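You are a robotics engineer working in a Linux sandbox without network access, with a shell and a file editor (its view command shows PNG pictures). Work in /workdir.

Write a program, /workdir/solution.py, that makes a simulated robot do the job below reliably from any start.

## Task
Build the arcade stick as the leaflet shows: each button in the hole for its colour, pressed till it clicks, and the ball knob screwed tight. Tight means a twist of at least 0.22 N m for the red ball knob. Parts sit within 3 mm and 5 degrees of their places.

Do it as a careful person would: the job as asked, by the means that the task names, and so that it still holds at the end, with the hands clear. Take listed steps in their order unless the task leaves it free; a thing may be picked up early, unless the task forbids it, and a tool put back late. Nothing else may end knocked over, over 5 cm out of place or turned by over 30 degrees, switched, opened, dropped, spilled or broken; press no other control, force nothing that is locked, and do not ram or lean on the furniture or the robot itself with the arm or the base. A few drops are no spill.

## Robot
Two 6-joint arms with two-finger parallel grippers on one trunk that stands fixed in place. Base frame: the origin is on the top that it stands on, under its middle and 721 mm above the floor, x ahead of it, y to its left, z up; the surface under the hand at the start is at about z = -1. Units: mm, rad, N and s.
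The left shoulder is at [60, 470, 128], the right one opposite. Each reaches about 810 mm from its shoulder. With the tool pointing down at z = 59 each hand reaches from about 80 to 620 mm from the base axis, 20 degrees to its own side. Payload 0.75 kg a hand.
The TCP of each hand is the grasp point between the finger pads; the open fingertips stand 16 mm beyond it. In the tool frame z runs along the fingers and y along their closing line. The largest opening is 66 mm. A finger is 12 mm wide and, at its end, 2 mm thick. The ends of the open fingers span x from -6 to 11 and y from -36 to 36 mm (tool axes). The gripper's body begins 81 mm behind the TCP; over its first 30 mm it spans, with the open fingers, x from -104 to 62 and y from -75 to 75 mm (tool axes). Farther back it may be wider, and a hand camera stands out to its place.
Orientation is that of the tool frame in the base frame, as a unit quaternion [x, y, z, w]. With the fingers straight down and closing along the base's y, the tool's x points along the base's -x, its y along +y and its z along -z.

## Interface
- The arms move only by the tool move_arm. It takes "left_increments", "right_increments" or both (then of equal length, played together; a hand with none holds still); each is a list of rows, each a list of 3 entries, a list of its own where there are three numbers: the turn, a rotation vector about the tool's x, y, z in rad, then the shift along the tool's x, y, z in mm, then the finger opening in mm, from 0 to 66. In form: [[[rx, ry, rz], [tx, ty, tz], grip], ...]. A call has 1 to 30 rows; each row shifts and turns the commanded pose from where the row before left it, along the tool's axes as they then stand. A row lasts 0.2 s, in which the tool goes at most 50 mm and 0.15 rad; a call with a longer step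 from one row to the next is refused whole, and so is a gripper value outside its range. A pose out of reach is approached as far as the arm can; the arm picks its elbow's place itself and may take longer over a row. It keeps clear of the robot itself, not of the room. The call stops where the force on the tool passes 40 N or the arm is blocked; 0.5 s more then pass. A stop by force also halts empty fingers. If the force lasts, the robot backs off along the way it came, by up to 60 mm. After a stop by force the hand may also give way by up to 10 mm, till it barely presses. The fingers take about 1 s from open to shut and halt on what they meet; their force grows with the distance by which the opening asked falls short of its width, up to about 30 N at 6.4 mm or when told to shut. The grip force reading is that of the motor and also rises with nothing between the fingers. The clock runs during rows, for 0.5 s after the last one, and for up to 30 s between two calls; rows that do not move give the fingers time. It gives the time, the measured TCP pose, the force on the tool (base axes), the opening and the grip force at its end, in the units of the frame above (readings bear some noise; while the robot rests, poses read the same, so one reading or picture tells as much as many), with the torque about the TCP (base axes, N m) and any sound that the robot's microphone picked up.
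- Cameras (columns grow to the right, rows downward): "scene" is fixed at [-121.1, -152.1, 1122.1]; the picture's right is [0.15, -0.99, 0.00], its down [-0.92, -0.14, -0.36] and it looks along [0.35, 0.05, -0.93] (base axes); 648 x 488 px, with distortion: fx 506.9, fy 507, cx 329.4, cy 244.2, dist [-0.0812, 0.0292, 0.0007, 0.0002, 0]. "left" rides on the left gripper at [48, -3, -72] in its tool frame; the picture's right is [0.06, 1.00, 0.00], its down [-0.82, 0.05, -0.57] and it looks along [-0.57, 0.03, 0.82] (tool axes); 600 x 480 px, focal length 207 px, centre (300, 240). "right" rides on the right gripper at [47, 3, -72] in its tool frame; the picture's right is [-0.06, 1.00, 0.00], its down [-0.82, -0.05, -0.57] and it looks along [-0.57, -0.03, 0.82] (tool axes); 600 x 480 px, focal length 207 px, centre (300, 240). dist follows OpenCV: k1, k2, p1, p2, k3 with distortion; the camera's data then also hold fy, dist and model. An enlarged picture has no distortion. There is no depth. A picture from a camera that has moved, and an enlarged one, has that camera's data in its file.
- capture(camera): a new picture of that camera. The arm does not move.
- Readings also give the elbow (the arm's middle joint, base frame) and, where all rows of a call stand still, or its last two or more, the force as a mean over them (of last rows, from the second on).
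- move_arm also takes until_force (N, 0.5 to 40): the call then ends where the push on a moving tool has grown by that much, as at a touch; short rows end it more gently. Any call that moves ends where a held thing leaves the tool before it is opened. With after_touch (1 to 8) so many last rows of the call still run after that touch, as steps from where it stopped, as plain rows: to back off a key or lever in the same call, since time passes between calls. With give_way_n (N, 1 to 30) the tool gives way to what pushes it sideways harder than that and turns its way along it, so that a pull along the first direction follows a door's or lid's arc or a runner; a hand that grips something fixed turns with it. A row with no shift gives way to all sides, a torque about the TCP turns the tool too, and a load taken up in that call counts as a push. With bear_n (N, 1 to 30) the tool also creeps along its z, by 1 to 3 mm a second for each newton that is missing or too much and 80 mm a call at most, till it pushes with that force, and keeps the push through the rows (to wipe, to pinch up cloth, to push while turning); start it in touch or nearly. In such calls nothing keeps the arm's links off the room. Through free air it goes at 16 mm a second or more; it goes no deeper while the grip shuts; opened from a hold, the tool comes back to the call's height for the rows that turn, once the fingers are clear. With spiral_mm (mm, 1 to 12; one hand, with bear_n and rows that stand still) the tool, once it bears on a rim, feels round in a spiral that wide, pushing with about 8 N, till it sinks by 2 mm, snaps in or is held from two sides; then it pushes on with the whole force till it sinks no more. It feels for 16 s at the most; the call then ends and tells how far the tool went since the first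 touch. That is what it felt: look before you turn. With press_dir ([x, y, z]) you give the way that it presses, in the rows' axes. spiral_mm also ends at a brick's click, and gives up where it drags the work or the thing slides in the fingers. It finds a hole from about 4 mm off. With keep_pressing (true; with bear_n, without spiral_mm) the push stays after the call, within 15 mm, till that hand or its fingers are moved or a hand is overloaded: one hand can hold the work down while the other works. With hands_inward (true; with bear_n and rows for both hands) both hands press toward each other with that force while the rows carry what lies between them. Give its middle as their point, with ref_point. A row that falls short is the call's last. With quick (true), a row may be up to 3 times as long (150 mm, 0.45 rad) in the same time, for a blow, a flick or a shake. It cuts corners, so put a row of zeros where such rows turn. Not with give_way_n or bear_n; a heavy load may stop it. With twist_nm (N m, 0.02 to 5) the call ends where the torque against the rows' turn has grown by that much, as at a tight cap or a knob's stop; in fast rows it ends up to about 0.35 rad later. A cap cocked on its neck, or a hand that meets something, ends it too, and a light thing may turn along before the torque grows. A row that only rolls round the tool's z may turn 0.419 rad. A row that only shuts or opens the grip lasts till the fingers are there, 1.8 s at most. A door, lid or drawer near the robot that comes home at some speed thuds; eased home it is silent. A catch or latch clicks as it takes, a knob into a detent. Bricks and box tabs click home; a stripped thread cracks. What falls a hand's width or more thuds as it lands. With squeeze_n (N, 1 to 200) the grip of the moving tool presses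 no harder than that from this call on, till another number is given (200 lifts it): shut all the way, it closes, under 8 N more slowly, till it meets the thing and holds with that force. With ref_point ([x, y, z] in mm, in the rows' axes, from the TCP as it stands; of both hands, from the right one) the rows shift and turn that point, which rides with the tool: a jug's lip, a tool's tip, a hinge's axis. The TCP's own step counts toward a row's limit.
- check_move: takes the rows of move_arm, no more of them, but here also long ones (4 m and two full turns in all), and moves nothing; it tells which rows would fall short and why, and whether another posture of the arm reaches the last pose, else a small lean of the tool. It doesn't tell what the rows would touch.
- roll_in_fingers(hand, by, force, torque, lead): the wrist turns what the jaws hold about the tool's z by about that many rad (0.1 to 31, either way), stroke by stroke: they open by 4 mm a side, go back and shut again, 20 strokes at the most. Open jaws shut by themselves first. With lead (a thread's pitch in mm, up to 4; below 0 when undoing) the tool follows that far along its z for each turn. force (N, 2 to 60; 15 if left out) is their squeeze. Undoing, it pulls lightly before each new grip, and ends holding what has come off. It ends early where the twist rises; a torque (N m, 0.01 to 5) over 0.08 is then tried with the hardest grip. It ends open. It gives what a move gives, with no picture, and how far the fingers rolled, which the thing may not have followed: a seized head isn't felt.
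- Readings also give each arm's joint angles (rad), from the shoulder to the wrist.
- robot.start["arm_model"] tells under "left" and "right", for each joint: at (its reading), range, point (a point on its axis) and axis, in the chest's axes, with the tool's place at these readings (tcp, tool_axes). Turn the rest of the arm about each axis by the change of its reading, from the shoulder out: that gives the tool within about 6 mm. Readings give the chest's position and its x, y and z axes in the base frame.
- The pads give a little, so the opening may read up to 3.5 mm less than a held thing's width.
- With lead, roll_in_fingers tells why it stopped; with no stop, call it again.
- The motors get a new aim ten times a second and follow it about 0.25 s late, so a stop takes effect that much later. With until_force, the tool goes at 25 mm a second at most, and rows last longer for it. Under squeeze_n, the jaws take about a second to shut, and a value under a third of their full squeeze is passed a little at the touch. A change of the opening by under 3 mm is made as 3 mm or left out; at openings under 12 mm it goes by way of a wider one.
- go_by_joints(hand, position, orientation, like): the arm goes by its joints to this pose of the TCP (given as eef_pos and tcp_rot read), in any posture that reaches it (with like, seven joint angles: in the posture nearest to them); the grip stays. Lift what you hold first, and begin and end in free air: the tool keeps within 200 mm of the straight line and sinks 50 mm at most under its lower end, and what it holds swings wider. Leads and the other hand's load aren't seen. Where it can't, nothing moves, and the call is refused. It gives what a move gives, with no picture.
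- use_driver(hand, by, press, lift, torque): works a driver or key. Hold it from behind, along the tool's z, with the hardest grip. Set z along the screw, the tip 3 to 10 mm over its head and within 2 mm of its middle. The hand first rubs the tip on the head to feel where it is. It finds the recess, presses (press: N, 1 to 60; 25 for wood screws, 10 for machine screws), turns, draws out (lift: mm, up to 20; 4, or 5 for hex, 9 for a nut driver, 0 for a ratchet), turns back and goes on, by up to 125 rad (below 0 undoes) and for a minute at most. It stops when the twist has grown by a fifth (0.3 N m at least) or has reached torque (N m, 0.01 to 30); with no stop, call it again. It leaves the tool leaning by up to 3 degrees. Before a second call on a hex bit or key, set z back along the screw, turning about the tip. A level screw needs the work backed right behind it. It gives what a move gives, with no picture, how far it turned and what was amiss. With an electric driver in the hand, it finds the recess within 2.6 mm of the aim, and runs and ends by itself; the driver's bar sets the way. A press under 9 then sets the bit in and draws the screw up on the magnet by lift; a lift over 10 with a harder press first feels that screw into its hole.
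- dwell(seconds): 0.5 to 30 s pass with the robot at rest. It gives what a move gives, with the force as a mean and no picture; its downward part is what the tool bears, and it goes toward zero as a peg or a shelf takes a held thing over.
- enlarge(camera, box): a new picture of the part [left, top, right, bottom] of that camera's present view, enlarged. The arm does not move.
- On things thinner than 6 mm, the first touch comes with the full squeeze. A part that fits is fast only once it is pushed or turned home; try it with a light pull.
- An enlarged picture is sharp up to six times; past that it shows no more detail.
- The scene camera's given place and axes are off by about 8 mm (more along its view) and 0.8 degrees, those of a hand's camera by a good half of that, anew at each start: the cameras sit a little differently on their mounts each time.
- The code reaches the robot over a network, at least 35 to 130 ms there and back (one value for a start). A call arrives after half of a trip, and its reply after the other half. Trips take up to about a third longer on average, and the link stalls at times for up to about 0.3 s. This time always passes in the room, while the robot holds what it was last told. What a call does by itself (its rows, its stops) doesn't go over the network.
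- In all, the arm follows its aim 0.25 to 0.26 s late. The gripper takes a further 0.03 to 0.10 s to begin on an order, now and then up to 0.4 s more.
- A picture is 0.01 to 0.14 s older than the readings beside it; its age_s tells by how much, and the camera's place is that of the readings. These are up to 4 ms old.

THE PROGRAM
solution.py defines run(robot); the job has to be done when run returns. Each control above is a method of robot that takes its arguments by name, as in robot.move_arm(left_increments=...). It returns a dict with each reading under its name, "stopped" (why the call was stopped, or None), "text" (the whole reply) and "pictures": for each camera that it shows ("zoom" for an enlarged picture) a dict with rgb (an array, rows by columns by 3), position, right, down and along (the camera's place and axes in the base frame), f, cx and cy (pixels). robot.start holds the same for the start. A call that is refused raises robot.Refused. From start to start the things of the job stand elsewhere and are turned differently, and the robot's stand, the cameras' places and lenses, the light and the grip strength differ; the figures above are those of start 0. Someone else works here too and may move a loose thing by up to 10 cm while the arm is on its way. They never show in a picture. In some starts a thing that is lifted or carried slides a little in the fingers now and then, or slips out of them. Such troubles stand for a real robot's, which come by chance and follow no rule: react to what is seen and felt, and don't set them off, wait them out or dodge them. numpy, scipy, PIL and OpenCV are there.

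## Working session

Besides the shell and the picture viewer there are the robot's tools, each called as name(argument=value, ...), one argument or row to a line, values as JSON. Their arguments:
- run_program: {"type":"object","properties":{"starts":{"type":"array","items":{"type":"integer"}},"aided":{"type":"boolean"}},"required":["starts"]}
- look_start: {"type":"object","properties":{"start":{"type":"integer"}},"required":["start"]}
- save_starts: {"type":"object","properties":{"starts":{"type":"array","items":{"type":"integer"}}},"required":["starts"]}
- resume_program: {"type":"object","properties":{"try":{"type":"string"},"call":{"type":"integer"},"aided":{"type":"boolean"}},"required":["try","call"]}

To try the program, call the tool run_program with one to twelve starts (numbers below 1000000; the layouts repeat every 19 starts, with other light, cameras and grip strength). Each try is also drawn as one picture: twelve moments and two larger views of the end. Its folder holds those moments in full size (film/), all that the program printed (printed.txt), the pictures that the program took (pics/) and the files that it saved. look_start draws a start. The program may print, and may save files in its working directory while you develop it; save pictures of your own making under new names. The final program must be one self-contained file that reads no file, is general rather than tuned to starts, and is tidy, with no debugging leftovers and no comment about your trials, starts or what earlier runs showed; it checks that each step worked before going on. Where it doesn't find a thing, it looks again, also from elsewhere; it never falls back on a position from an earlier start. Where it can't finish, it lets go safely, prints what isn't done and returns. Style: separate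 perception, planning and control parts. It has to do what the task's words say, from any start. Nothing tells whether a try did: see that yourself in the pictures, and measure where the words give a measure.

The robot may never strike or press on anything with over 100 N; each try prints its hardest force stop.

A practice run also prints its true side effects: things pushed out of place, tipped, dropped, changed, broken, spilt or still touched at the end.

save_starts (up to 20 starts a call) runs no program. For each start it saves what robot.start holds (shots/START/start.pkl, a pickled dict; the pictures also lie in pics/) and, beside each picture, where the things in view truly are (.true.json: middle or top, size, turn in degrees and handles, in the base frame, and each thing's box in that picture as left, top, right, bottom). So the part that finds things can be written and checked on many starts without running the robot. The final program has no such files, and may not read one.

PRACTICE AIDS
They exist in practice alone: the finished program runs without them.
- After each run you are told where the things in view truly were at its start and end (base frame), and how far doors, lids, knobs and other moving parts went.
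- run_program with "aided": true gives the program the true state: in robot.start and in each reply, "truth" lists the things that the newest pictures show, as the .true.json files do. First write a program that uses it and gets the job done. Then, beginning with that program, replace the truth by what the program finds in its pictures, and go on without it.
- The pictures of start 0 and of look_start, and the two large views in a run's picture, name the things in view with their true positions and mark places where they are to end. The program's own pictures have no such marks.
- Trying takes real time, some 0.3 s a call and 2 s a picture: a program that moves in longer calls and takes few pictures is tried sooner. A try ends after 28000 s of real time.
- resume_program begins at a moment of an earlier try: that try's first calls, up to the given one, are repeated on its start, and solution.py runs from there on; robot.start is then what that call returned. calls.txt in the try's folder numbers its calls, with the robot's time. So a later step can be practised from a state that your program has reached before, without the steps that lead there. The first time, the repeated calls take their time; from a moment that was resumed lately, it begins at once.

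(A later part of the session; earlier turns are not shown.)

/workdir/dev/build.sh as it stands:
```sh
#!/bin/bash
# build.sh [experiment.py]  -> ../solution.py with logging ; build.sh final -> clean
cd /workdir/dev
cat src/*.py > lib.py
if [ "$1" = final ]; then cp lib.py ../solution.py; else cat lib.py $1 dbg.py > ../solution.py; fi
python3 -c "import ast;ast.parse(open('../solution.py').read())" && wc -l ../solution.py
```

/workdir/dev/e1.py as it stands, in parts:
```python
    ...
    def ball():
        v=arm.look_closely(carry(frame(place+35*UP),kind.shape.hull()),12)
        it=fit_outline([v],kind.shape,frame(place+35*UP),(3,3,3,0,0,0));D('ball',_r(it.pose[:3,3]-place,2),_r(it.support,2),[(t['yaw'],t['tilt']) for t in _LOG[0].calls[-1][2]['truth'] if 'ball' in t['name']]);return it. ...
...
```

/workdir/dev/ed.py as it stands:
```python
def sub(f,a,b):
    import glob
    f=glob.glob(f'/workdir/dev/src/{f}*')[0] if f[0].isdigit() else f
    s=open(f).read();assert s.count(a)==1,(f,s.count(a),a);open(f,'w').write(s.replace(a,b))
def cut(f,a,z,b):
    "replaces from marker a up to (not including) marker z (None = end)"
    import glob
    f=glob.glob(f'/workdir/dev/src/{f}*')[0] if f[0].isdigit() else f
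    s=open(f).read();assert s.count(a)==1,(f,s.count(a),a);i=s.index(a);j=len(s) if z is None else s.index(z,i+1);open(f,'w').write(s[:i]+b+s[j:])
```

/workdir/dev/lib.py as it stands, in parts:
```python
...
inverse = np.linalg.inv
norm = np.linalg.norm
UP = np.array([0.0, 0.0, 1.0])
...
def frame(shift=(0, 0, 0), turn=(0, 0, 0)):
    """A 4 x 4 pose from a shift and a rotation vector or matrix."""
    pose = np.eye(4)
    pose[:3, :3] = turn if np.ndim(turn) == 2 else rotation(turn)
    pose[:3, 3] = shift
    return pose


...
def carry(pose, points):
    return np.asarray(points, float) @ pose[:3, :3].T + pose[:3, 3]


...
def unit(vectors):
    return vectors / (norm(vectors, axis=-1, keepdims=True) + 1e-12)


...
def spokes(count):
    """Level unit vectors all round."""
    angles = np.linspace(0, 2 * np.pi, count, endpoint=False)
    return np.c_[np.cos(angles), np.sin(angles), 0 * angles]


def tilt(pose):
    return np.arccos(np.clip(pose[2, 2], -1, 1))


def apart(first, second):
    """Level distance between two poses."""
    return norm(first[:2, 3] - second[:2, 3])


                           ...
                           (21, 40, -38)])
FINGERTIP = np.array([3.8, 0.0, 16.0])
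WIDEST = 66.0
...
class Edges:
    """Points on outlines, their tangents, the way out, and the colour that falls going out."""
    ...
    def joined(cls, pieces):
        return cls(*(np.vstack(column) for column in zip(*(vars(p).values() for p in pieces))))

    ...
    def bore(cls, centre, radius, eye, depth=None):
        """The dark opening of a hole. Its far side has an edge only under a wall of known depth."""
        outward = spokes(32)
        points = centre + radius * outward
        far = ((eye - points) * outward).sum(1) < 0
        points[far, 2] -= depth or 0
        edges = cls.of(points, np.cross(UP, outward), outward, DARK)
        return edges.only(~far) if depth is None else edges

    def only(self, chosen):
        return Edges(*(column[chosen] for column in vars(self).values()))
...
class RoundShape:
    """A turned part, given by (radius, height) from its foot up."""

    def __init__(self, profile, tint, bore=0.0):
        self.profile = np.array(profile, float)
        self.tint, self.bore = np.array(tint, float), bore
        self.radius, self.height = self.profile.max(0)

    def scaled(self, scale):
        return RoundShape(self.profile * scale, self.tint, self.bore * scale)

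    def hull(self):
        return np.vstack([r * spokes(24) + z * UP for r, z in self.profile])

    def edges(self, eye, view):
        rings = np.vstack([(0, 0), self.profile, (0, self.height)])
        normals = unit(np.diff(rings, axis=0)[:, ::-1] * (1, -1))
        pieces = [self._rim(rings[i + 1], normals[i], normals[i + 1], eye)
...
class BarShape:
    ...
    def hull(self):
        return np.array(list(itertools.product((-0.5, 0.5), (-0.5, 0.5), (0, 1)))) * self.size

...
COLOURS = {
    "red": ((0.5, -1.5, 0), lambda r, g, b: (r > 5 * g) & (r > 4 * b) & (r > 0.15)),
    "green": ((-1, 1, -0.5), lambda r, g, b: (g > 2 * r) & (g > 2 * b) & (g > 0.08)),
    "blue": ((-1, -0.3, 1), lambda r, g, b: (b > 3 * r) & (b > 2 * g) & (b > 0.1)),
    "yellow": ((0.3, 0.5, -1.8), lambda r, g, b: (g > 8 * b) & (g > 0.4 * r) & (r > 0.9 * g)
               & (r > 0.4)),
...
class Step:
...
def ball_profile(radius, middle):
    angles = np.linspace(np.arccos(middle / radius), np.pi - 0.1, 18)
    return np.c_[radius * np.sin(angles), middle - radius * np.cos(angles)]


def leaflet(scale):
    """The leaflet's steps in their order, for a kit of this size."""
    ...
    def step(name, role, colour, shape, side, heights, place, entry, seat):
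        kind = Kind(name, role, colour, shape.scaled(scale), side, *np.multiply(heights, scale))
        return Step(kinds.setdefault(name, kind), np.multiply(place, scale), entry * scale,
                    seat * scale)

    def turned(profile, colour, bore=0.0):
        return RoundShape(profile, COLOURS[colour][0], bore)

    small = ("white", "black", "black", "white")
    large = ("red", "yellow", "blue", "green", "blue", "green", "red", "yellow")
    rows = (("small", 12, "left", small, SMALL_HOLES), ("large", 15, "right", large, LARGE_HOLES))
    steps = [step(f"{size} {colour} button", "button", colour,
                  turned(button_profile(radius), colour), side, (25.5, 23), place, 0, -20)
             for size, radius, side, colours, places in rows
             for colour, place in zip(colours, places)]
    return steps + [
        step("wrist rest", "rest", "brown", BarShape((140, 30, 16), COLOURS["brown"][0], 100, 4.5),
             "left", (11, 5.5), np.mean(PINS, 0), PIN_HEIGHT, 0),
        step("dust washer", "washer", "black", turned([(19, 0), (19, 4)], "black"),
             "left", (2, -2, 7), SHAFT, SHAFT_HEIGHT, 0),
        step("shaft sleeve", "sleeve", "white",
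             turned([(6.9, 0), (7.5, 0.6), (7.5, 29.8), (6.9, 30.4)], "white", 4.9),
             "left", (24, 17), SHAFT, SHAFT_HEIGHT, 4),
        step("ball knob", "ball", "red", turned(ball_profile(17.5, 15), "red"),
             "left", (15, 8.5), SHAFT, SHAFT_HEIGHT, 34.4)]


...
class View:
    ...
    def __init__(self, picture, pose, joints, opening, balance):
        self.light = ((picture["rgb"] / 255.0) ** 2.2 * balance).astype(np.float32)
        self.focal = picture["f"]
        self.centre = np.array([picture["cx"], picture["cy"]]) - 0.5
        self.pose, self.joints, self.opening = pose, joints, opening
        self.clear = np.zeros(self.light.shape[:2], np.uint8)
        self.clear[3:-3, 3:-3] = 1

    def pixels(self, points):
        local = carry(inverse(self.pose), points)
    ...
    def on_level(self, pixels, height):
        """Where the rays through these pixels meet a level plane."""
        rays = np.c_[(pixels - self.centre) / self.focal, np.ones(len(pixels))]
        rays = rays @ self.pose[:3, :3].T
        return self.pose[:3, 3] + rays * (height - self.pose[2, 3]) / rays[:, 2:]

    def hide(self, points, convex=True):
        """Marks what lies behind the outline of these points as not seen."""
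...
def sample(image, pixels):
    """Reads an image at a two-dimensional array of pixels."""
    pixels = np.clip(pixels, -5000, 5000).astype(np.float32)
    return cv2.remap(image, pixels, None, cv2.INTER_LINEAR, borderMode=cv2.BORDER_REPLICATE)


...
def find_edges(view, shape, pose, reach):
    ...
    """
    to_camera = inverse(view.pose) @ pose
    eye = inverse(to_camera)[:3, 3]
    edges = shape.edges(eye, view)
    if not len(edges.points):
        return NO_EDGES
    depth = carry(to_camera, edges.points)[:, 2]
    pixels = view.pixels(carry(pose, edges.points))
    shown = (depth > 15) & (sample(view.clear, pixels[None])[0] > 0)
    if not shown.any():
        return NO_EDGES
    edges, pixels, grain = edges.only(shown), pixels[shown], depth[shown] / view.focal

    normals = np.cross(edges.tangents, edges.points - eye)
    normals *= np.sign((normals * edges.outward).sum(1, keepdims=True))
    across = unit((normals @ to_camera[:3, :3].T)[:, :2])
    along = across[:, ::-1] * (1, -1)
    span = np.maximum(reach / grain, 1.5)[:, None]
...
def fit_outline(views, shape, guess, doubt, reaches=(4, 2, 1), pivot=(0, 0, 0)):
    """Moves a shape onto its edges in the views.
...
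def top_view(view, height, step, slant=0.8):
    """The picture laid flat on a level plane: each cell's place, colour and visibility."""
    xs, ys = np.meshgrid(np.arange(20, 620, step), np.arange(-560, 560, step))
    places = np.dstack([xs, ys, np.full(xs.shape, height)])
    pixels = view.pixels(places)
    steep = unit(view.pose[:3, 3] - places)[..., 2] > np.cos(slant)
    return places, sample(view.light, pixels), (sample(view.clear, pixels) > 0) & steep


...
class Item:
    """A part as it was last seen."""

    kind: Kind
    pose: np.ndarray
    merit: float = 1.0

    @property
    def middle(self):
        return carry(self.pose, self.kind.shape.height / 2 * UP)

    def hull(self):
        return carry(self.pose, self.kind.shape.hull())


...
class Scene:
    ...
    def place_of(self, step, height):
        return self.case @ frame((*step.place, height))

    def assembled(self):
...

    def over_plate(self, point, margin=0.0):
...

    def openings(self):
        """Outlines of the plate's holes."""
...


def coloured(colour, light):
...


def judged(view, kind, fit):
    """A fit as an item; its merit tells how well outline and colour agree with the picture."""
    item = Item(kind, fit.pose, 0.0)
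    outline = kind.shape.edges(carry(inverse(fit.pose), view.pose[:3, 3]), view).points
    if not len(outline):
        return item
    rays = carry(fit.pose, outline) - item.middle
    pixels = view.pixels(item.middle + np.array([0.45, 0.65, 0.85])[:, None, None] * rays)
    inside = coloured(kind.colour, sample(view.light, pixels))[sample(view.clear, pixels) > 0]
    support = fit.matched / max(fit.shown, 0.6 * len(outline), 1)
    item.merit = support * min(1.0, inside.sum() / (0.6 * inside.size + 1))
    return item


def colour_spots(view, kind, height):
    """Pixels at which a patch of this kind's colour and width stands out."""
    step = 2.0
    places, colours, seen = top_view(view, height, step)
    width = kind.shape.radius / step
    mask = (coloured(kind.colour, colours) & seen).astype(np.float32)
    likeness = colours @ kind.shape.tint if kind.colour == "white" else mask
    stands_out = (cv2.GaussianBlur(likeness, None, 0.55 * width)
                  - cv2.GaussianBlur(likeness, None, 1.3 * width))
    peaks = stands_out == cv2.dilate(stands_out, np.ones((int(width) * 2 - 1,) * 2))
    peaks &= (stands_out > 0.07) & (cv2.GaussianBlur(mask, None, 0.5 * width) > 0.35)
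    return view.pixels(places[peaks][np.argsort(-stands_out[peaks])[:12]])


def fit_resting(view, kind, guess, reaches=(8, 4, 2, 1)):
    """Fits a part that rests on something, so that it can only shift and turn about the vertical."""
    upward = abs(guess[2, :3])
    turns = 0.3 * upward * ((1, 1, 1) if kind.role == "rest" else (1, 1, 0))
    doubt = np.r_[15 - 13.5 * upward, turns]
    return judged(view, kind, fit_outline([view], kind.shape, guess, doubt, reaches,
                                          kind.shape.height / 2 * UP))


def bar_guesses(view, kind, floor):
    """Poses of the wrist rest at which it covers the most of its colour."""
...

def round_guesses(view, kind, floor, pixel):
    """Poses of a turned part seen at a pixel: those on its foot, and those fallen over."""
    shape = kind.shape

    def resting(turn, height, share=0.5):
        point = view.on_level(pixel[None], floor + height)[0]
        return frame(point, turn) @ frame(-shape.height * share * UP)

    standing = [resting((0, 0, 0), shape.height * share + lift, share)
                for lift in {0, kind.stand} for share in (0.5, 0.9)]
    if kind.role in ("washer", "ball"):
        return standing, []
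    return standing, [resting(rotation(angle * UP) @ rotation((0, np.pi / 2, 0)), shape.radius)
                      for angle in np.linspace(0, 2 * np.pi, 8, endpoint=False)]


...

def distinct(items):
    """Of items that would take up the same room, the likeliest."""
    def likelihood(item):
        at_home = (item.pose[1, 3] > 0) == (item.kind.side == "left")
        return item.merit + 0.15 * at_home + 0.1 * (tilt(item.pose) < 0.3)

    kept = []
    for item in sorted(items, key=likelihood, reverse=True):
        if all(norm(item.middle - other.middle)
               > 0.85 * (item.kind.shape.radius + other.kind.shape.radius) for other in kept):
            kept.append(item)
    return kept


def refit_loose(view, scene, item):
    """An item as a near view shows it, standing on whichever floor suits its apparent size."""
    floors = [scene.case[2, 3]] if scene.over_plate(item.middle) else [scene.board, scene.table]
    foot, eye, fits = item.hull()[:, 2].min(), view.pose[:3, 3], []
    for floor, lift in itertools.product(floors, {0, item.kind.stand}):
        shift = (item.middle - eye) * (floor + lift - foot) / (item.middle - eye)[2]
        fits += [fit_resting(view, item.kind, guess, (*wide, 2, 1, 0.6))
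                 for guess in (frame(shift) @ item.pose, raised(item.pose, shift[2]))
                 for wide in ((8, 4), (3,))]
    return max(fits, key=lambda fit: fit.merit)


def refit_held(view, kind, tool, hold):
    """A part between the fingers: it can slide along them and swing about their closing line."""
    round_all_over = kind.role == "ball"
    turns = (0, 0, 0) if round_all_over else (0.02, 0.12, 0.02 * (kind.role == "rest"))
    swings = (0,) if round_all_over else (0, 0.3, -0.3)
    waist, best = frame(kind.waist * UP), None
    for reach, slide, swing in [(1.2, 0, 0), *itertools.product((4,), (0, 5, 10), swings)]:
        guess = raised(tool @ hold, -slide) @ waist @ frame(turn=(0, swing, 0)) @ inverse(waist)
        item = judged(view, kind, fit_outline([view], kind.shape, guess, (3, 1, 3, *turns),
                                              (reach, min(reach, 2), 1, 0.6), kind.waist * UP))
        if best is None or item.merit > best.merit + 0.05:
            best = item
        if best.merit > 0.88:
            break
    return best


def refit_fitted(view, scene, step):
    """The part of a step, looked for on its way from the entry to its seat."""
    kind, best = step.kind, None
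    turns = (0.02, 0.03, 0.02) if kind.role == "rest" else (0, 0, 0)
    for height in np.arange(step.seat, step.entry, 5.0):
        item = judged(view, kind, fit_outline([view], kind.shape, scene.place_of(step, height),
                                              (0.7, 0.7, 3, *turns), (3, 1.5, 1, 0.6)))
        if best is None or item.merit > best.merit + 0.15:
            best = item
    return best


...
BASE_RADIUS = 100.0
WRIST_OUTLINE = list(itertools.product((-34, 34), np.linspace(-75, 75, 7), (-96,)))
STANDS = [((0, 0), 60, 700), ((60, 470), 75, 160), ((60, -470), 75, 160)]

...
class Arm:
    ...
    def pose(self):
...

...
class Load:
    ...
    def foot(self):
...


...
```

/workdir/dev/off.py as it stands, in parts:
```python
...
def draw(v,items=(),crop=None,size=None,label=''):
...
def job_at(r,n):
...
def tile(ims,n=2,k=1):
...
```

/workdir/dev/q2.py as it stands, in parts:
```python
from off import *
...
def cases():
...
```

View /workdir/dev/t.png

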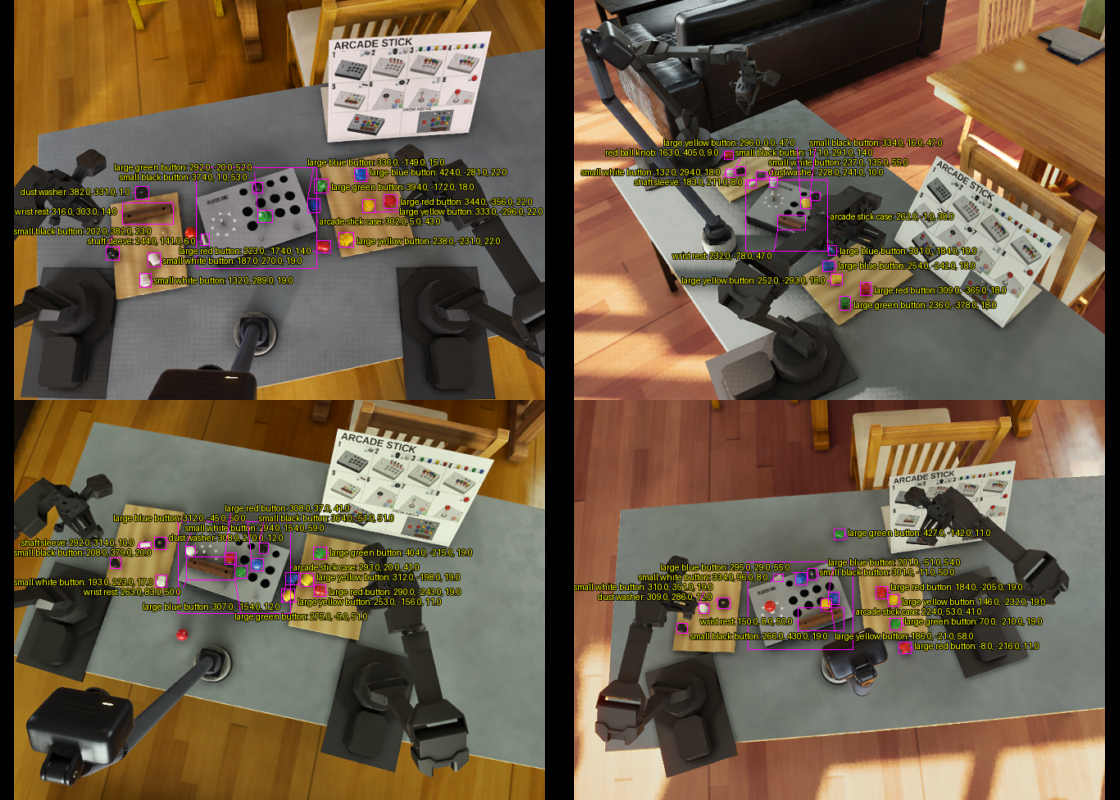

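```bash
cd /workdir/dev && python3 - <<'E'
from ed import *
# ---------------- geometry / model
sub('00','''def apart(''','''def toppling(pose):
    """The shortest turn from the vertical to a pose's z axis, as a rotation vector."""
    return tilt(pose) * unit(np.cross(UP, pose[:3, 2]))


def apart(''')
sub('10','(25.5, 23)','(24, 17.5)')
sub('10','(2, -2, 7)','(2, -4, 7)')
sub('10','''FINGERTIP = np''','''FINGER_END = [(8.7, 0, 16), (-1.1, 0, 16)]
BODY_CORNERS = list(itertools.product((-104, 62), (-75, 75), (-81,)))
WRIST_OUTLINE = list(itertools.product((-34, 34), np.linspace(-75, 75, 7), (-96,)))
FINGERTIP = np''')
sub('30','''WRIST_OUTLINE = list(itertools.product((-34, 34), np.linspace(-75, 75, 7), (-96,)))
''','')
sub('10','''    """A turned part, given by (radius, height) from its foot up."""

    def __init__(self, profile, tint, bore=0.0):
        self.profile = np.array(profile, float)
        self.tint, self.bore = np.array(tint, float), bore
''','''    """A turned part, given by (radius, height) from its foot up.

    bore is the radius of a hole in its top, socket that of a hole in its foot.
    """

    def __init__(self, profile, tint, bore=0.0, socket=0.0):
        self.profile = np.array(profile, float)
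        self.tint, self.bore, self.socket = np.array(tint, float), bore, socket
''')
sub('10','self.tint, self.bore * scale)\n\n    def hull(self):\n        return np.vstack','self.tint, self.bore * scale, self.socket * scale)\n\n    def hull(self):\n        return np.vstack')
sub('10','''        return edges

    def _rim''','''        if self.socket and unit(eye)[2] < -0.4:
            edges = Edges.joined([edges, Edges.bore(0 * UP, self.socket, eye, 0)])
        return edges

    def _rim''')
sub('10','''    def turned(profile, colour, bore=0.0):
        return RoundShape(profile, COLOURS[colour][0], bore)''','''    def turned(profile, colour, bore=0.0, socket=0.0):
        return RoundShape(profile, COLOURS[colour][0], bore, socket)''')
sub('10','turned(ball_profile(17.5, 15), "red")','turned(ball_profile(17.5, 15), "red", socket=3.4)')
# ---------------- perception
sub('20','''        self.clear[3:-3, 3:-3] = 1
''','''        self.clear[3:-3, 3:-3] = 1
        self.floor = -np.inf  # nothing shows below this height
''')
sub('20','''    shown = (depth > 15) & (sample(view.clear, pixels[None])[0] > 0)
''','''    shown = ((depth > 15) & (sample(view.clear, pixels[None])[0] > 0)
             & (carry(pose, edges.points)[:, 2] > view.floor))
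''')
sub('20','''    merit: float = 1.0

''','''    merit: float = 1.0
    sure: bool = True  # false for a tumbled part that has been seen from one side only

''')
cut('20','def judged(','def colour_spots','''def judged(views, kind, fit):
    """A fit as an item; its merit tells how well outline and colour agree with the pictures."""
    item, inside, length = Item(kind, fit.pose), [], 0
    for view in views:
        outline = kind.shape.edges(carry(inverse(fit.pose), view.pose[:3, 3]), view).points
        if len(outline):
            rays = carry(fit.pose, outline) - item.middle
            pixels = view.pixels(item.middle + np.array([0.45, 0.65, 0.85])[:, None, None] * rays)
            matches = coloured(kind.colour, sample(view.light, pixels))
            inside += list(matches[sample(view.clear, pixels) > 0])
            length += len(outline)
    support = fit.matched / max(fit.shown, 0.6 * length, 1)
    item.merit = support * min(1.0, sum(inside) / (0.6 * len(inside) + 1))
    return item


''')
sub('20','judged(view, kind, fit_outline([view], kind.shape, guess, doubt, reaches,\n                                          kind','judged([view], kind, fit_outline([view], kind.shape, guess, doubt, reaches,\n                                            kind')
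sub('20','judged(view, kind, fit_outline([view], kind.shape, guess, (3, 1, 3, *turns),\n','judged([view], kind, fit_outline([view], kind.shape, guess, (3, 1, 3, *turns),\n  ')
sub('20','judged(view, kind, fit_outline([view], kind.shape, scene.place_of(step, height),\n','judged([view], kind, fit_outline([view], kind.shape, scene.place_of(step, height),\n  ')
sub('20','''    kind, best = step.kind, None
''','''    kind, best, view.floor = step.kind, None, scene.case[2, 3] - 1
''')
cut('20','def round_guesses(','def distinct','''def floors_under(view, scene, kind, pixel):
    """The heights of what a part seen at a pixel may lie on."""
    plate = scene.case[2, 3]
    on_plate = scene.over_plate(view.on_level(pixel[None], plate + kind.shape.height / 2)[0])
    return [plate] if on_plate else [scene.board, scene.table]


def seeds_for(view, scene, kind, in_holes=False):
    """Pixels at which loose parts of a kind may be."""
    bare = view.clear
    for outline in [item.hull() for item in scene.assembled()] + ([] if in_holes else scene.openings()):
        view.hide(outline)
    pixels = colour_spots(view, kind, scene.board + 20)
    view.clear = bare
    return pixels


def find_standing(view, scene, kind):
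    """The loose parts of a kind that stand on their feet in the view."""
    plate = scene.case[2, 3]
    if kind.role == "rest":
        guesses = [guess for floor in (scene.board, scene.table, plate)
                   for guess in bar_guesses(view, kind, floor)
                   if scene.over_plate(guess[:3, 3]) == (floor == plate)]
    else:
        guesses = [frame(view.on_level(pixel[None], floor + lift + height)[0] - height * UP)
                   for pixel in seeds_for(view, scene, kind)
                   for floor in floors_under(view, scene, kind, pixel)
                   for lift in {0, kind.stand} for height in np.multiply((0.5, 0.9), kind.shape.height)]
    return [item for item in (fit_resting(view, kind, guess) for guess in guesses) if item.merit > 0.6]


def attitudes(kind, middle):
    """Poses of a turned part round its middle: upright, cocked, on its side and on its top."""
    turns = [0 * UP] + [angle * axis for angle in (0.6, 1.45, 2.4) for axis in spokes(8)]
    return [frame(middle, turn) @ frame(-kind.shape.height / 2 * UP) for turn in turns]


def fit_tumbled(views, kind, guesses):
    """The best fit of a part that may lie in any attitude."""
    pivot = kind.shape.height / 2 * UP
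    doubt = (8, 8, 8, 0.4, 0.4, 0.4 * (kind.role == "rest"))
    rough = sorted((fit_outline(views, kind.shape, guess, doubt, (8, 4, 2), pivot)
                    for guess in guesses), key=lambda fit: -fit.matched * fit.support)
    items = [judged(views, kind, fit_outline(views, kind.shape, fit.pose, doubt, (4, 2, 1, 0.6), pivot))
             for fit in rough[:6]]
    item = max(items, key=lambda item: item.merit)
    if kind.role in ("washer", "sleeve") and item.pose[2, 2] < 0:
        item.pose = item.pose @ frame(2 * pivot, (np.pi, 0, 0))
    return item


def find_tumbled(view, scene, kind, standing):
    """Rough sightings of parts of a kind in any attitude, apart from those plainly standing."""
    if kind.role == "rest":
        trials = [bar_guesses(view, kind, floor) for floor in (scene.board, scene.case[2, 3])]
    else:
        trials = [attitudes(kind, view.on_level(
            pixel[None], floors_under(view, scene, kind, pixel)[0] + 8)[0])
            for pixel in seeds_for(view, scene, kind, in_holes=kind.colour != "black")[:6]]
    plain = [item for item in standing if item.merit > 0.85]
    items = [fit_tumbled([view], kind, guesses) for guesses in trials if guesses
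             and not any(overlap(Item(kind, guesses[0]), other) for other in plain)]
    return [Item(kind, item.pose, item.merit, sure=False) for item in items if item.merit > 0.5]


def overlap(first, second):
    return (norm(first.middle - second.middle)
            < 0.85 * (first.kind.shape.radius + second.kind.shape.radius))


''')
cut('20','def distinct(','def refit_loose','''def distinct(items):
    """Of items that would take up the same room, the likeliest."""
    def likelihood(item):
        at_home = (item.pose[1, 3] > 0) == (item.kind.side == "left")
        return item.merit + 0.15 * at_home + 0.1 * item.sure

    kept = []
    for item in sorted(items, key=likelihood, reverse=True):
        if not any(overlap(item, other) for other in kept):
            kept.append(item)
    return kept


def socket_guesses(view, ball):
    """The ball turned so that its socket lies at the darkest spot on it, if there is one."""
    kind, centre = ball.kind, carry(ball.pose, ball.kind.waist * UP)
    ways = np.vstack([np.sin(angle) * spokes(60) + np.cos(angle) * UP
                      for angle in np.arange(0.05, 2, 0.1)])
    ways = ways[ways @ unit(view.pose[:3, 3] - centre) > 0.5]
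    red = sample(cv2.GaussianBlur(view.light[..., 0], None, view.focal / 200),
                 view.pixels(centre + kind.waist * ways)[None])[0]
    if red.min() > 0.5 * np.median(red):
        return []
    axis = -ways[red.argmin()]
    return [frame(centre, np.arccos(axis[2]) * unit(np.cross(UP, axis))) @ frame(-kind.waist * UP)]


def refit_tumbled(views, scene, item):
    """An item as near views from several sides show it, in whatever attitude it lies."""
    kind = item.kind
    if scene.over_plate(item.middle, -10):
        for view in views:
            view.floor = scene.case[2, 3] - 1
    turned = [] if kind.role == "rest" else attitudes(kind, item.middle)
    seen = fit_tumbled(views, kind, [item.pose] + turned)
    guesses = [guess for view in views if kind.role == "ball" for guess in socket_guesses(view, seen)]
    if guesses:
        holed = fit_tumbled(views, kind, guesses)
        seen = holed if holed.merit > seen.merit - 0.03 else seen
    return seen


''')
sub('20','np.arange(20, 620, step)','np.arange(-40, 620, step)')
E
./build.sh; cat > q3.py <<'E'
from q2 import *
ims=[];T=[]
for r,i,name,t,p in cases():
    if t and t['tilt']==0 and 'button' in name: continue
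    v=r.view(i);job=job_at(r,i-1);sc=job.scene;K={s.kind.name:s.kind for s in leaflet(sc.scale)};k=K[name]
    c=np.array(t['centre']) if t else np.r_[p[:2],50]
    px=v.pixels(c)
    if not t or px.min()<10 or px[0]>590: continue
    t0=time.time();st=find_standing(v,sc,k);its=distinct(st+find_tumbled(v,sc,k,st));T.append(time.time()-t0)
    near=[x for x in its if norm(x.middle-c)<25]
    ims.append(draw(v,[(k.shape,x.pose) for x in near],(c,40),150,f"{t['tilt']} "+' '.join(f'{np.degrees(tilt(x.pose)):.0f}:{x.merit:.2f}' for x in near)))
    print(i,[(x.middle-c).round(0).astype(int).tolist() for x in near],[round(float(x.merit),2) for x in its if x not in near and not x.sure],end='; ')
tile(ims,9);print(np.round(T,1))
E
python3 q3.py
```

```text
2016 ../solution.py
68 [[4, 2, 1]] []; 85 [] []; 100 [[5, 1, -1]] [0.64, 0.54]; 116 [[4, 1, 0]] [0.99]; 140 [] [0.55]; 156 [[0, 2, 1]] []; 207 [[1, 0, 0]] []; 226 [[2, 1, -3]] []; 241 [[0, 1, -3]] []; 255 [[1, 1, 0]] []; 274 [[9, -18, -6]] []; 282 [[5, 0, 0]] []; 299 [[2, 2, -2]] []; 91 [[-6, -1, -2]] []; 109 [[-10, 0, 2]] [1.0]; 169 [[-8, 5, 2]] []; 187 [[-7, 3, -2]] []; 222 [[-6, 3, -2]] []; 253 [[-6, 3, -4]] []; 270 [[-6, 3, 0]] []; 290 [[-7, 3, -1]] []; 308 [[-11, 2, -4]] [0.57]; 326 [[-11, 2, 0]] [1.0, 0.61]; 112 [] []; 174 [[4, 0, -2]] []; 192 [[5, -1, -1]] []; 210 [[4, -3, -3]] []; 227 [[5, 0, -2]] [0.95]; 246 [[7, 1, -1]] []; 265 [[3, -1, -3]] []; 284 [[4, 0, -1]] []; 318 [[6, 1, -4]] [0.76]; 105 [] []; 124 [] []; 145 [[0, 1, -4]] []; 183 [[2, -1, -2]] []; 220 [[9, -2, -12]] [0.62]; 247 [[2, -2, -2]] []; 282 [[4, -1, 1]] []; 300 [[3, 0, -5]] [0.56]; 318 [] [0.57]; [2.7 1.4 3.  3.  0.5 0.6 1.  0.4 0.5 0.6 1.1 0.7 1.7 2.8 3.  0.4 0.6 0.5 0.5 0.5 1.  1.  1.7 2.8 0.5 0.4 0.5 0.9 0.5 0.5 1.  0.8 2.8 2.8 0.6 0.5 0.9 0.5 1.1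 0.8 1.7]
```

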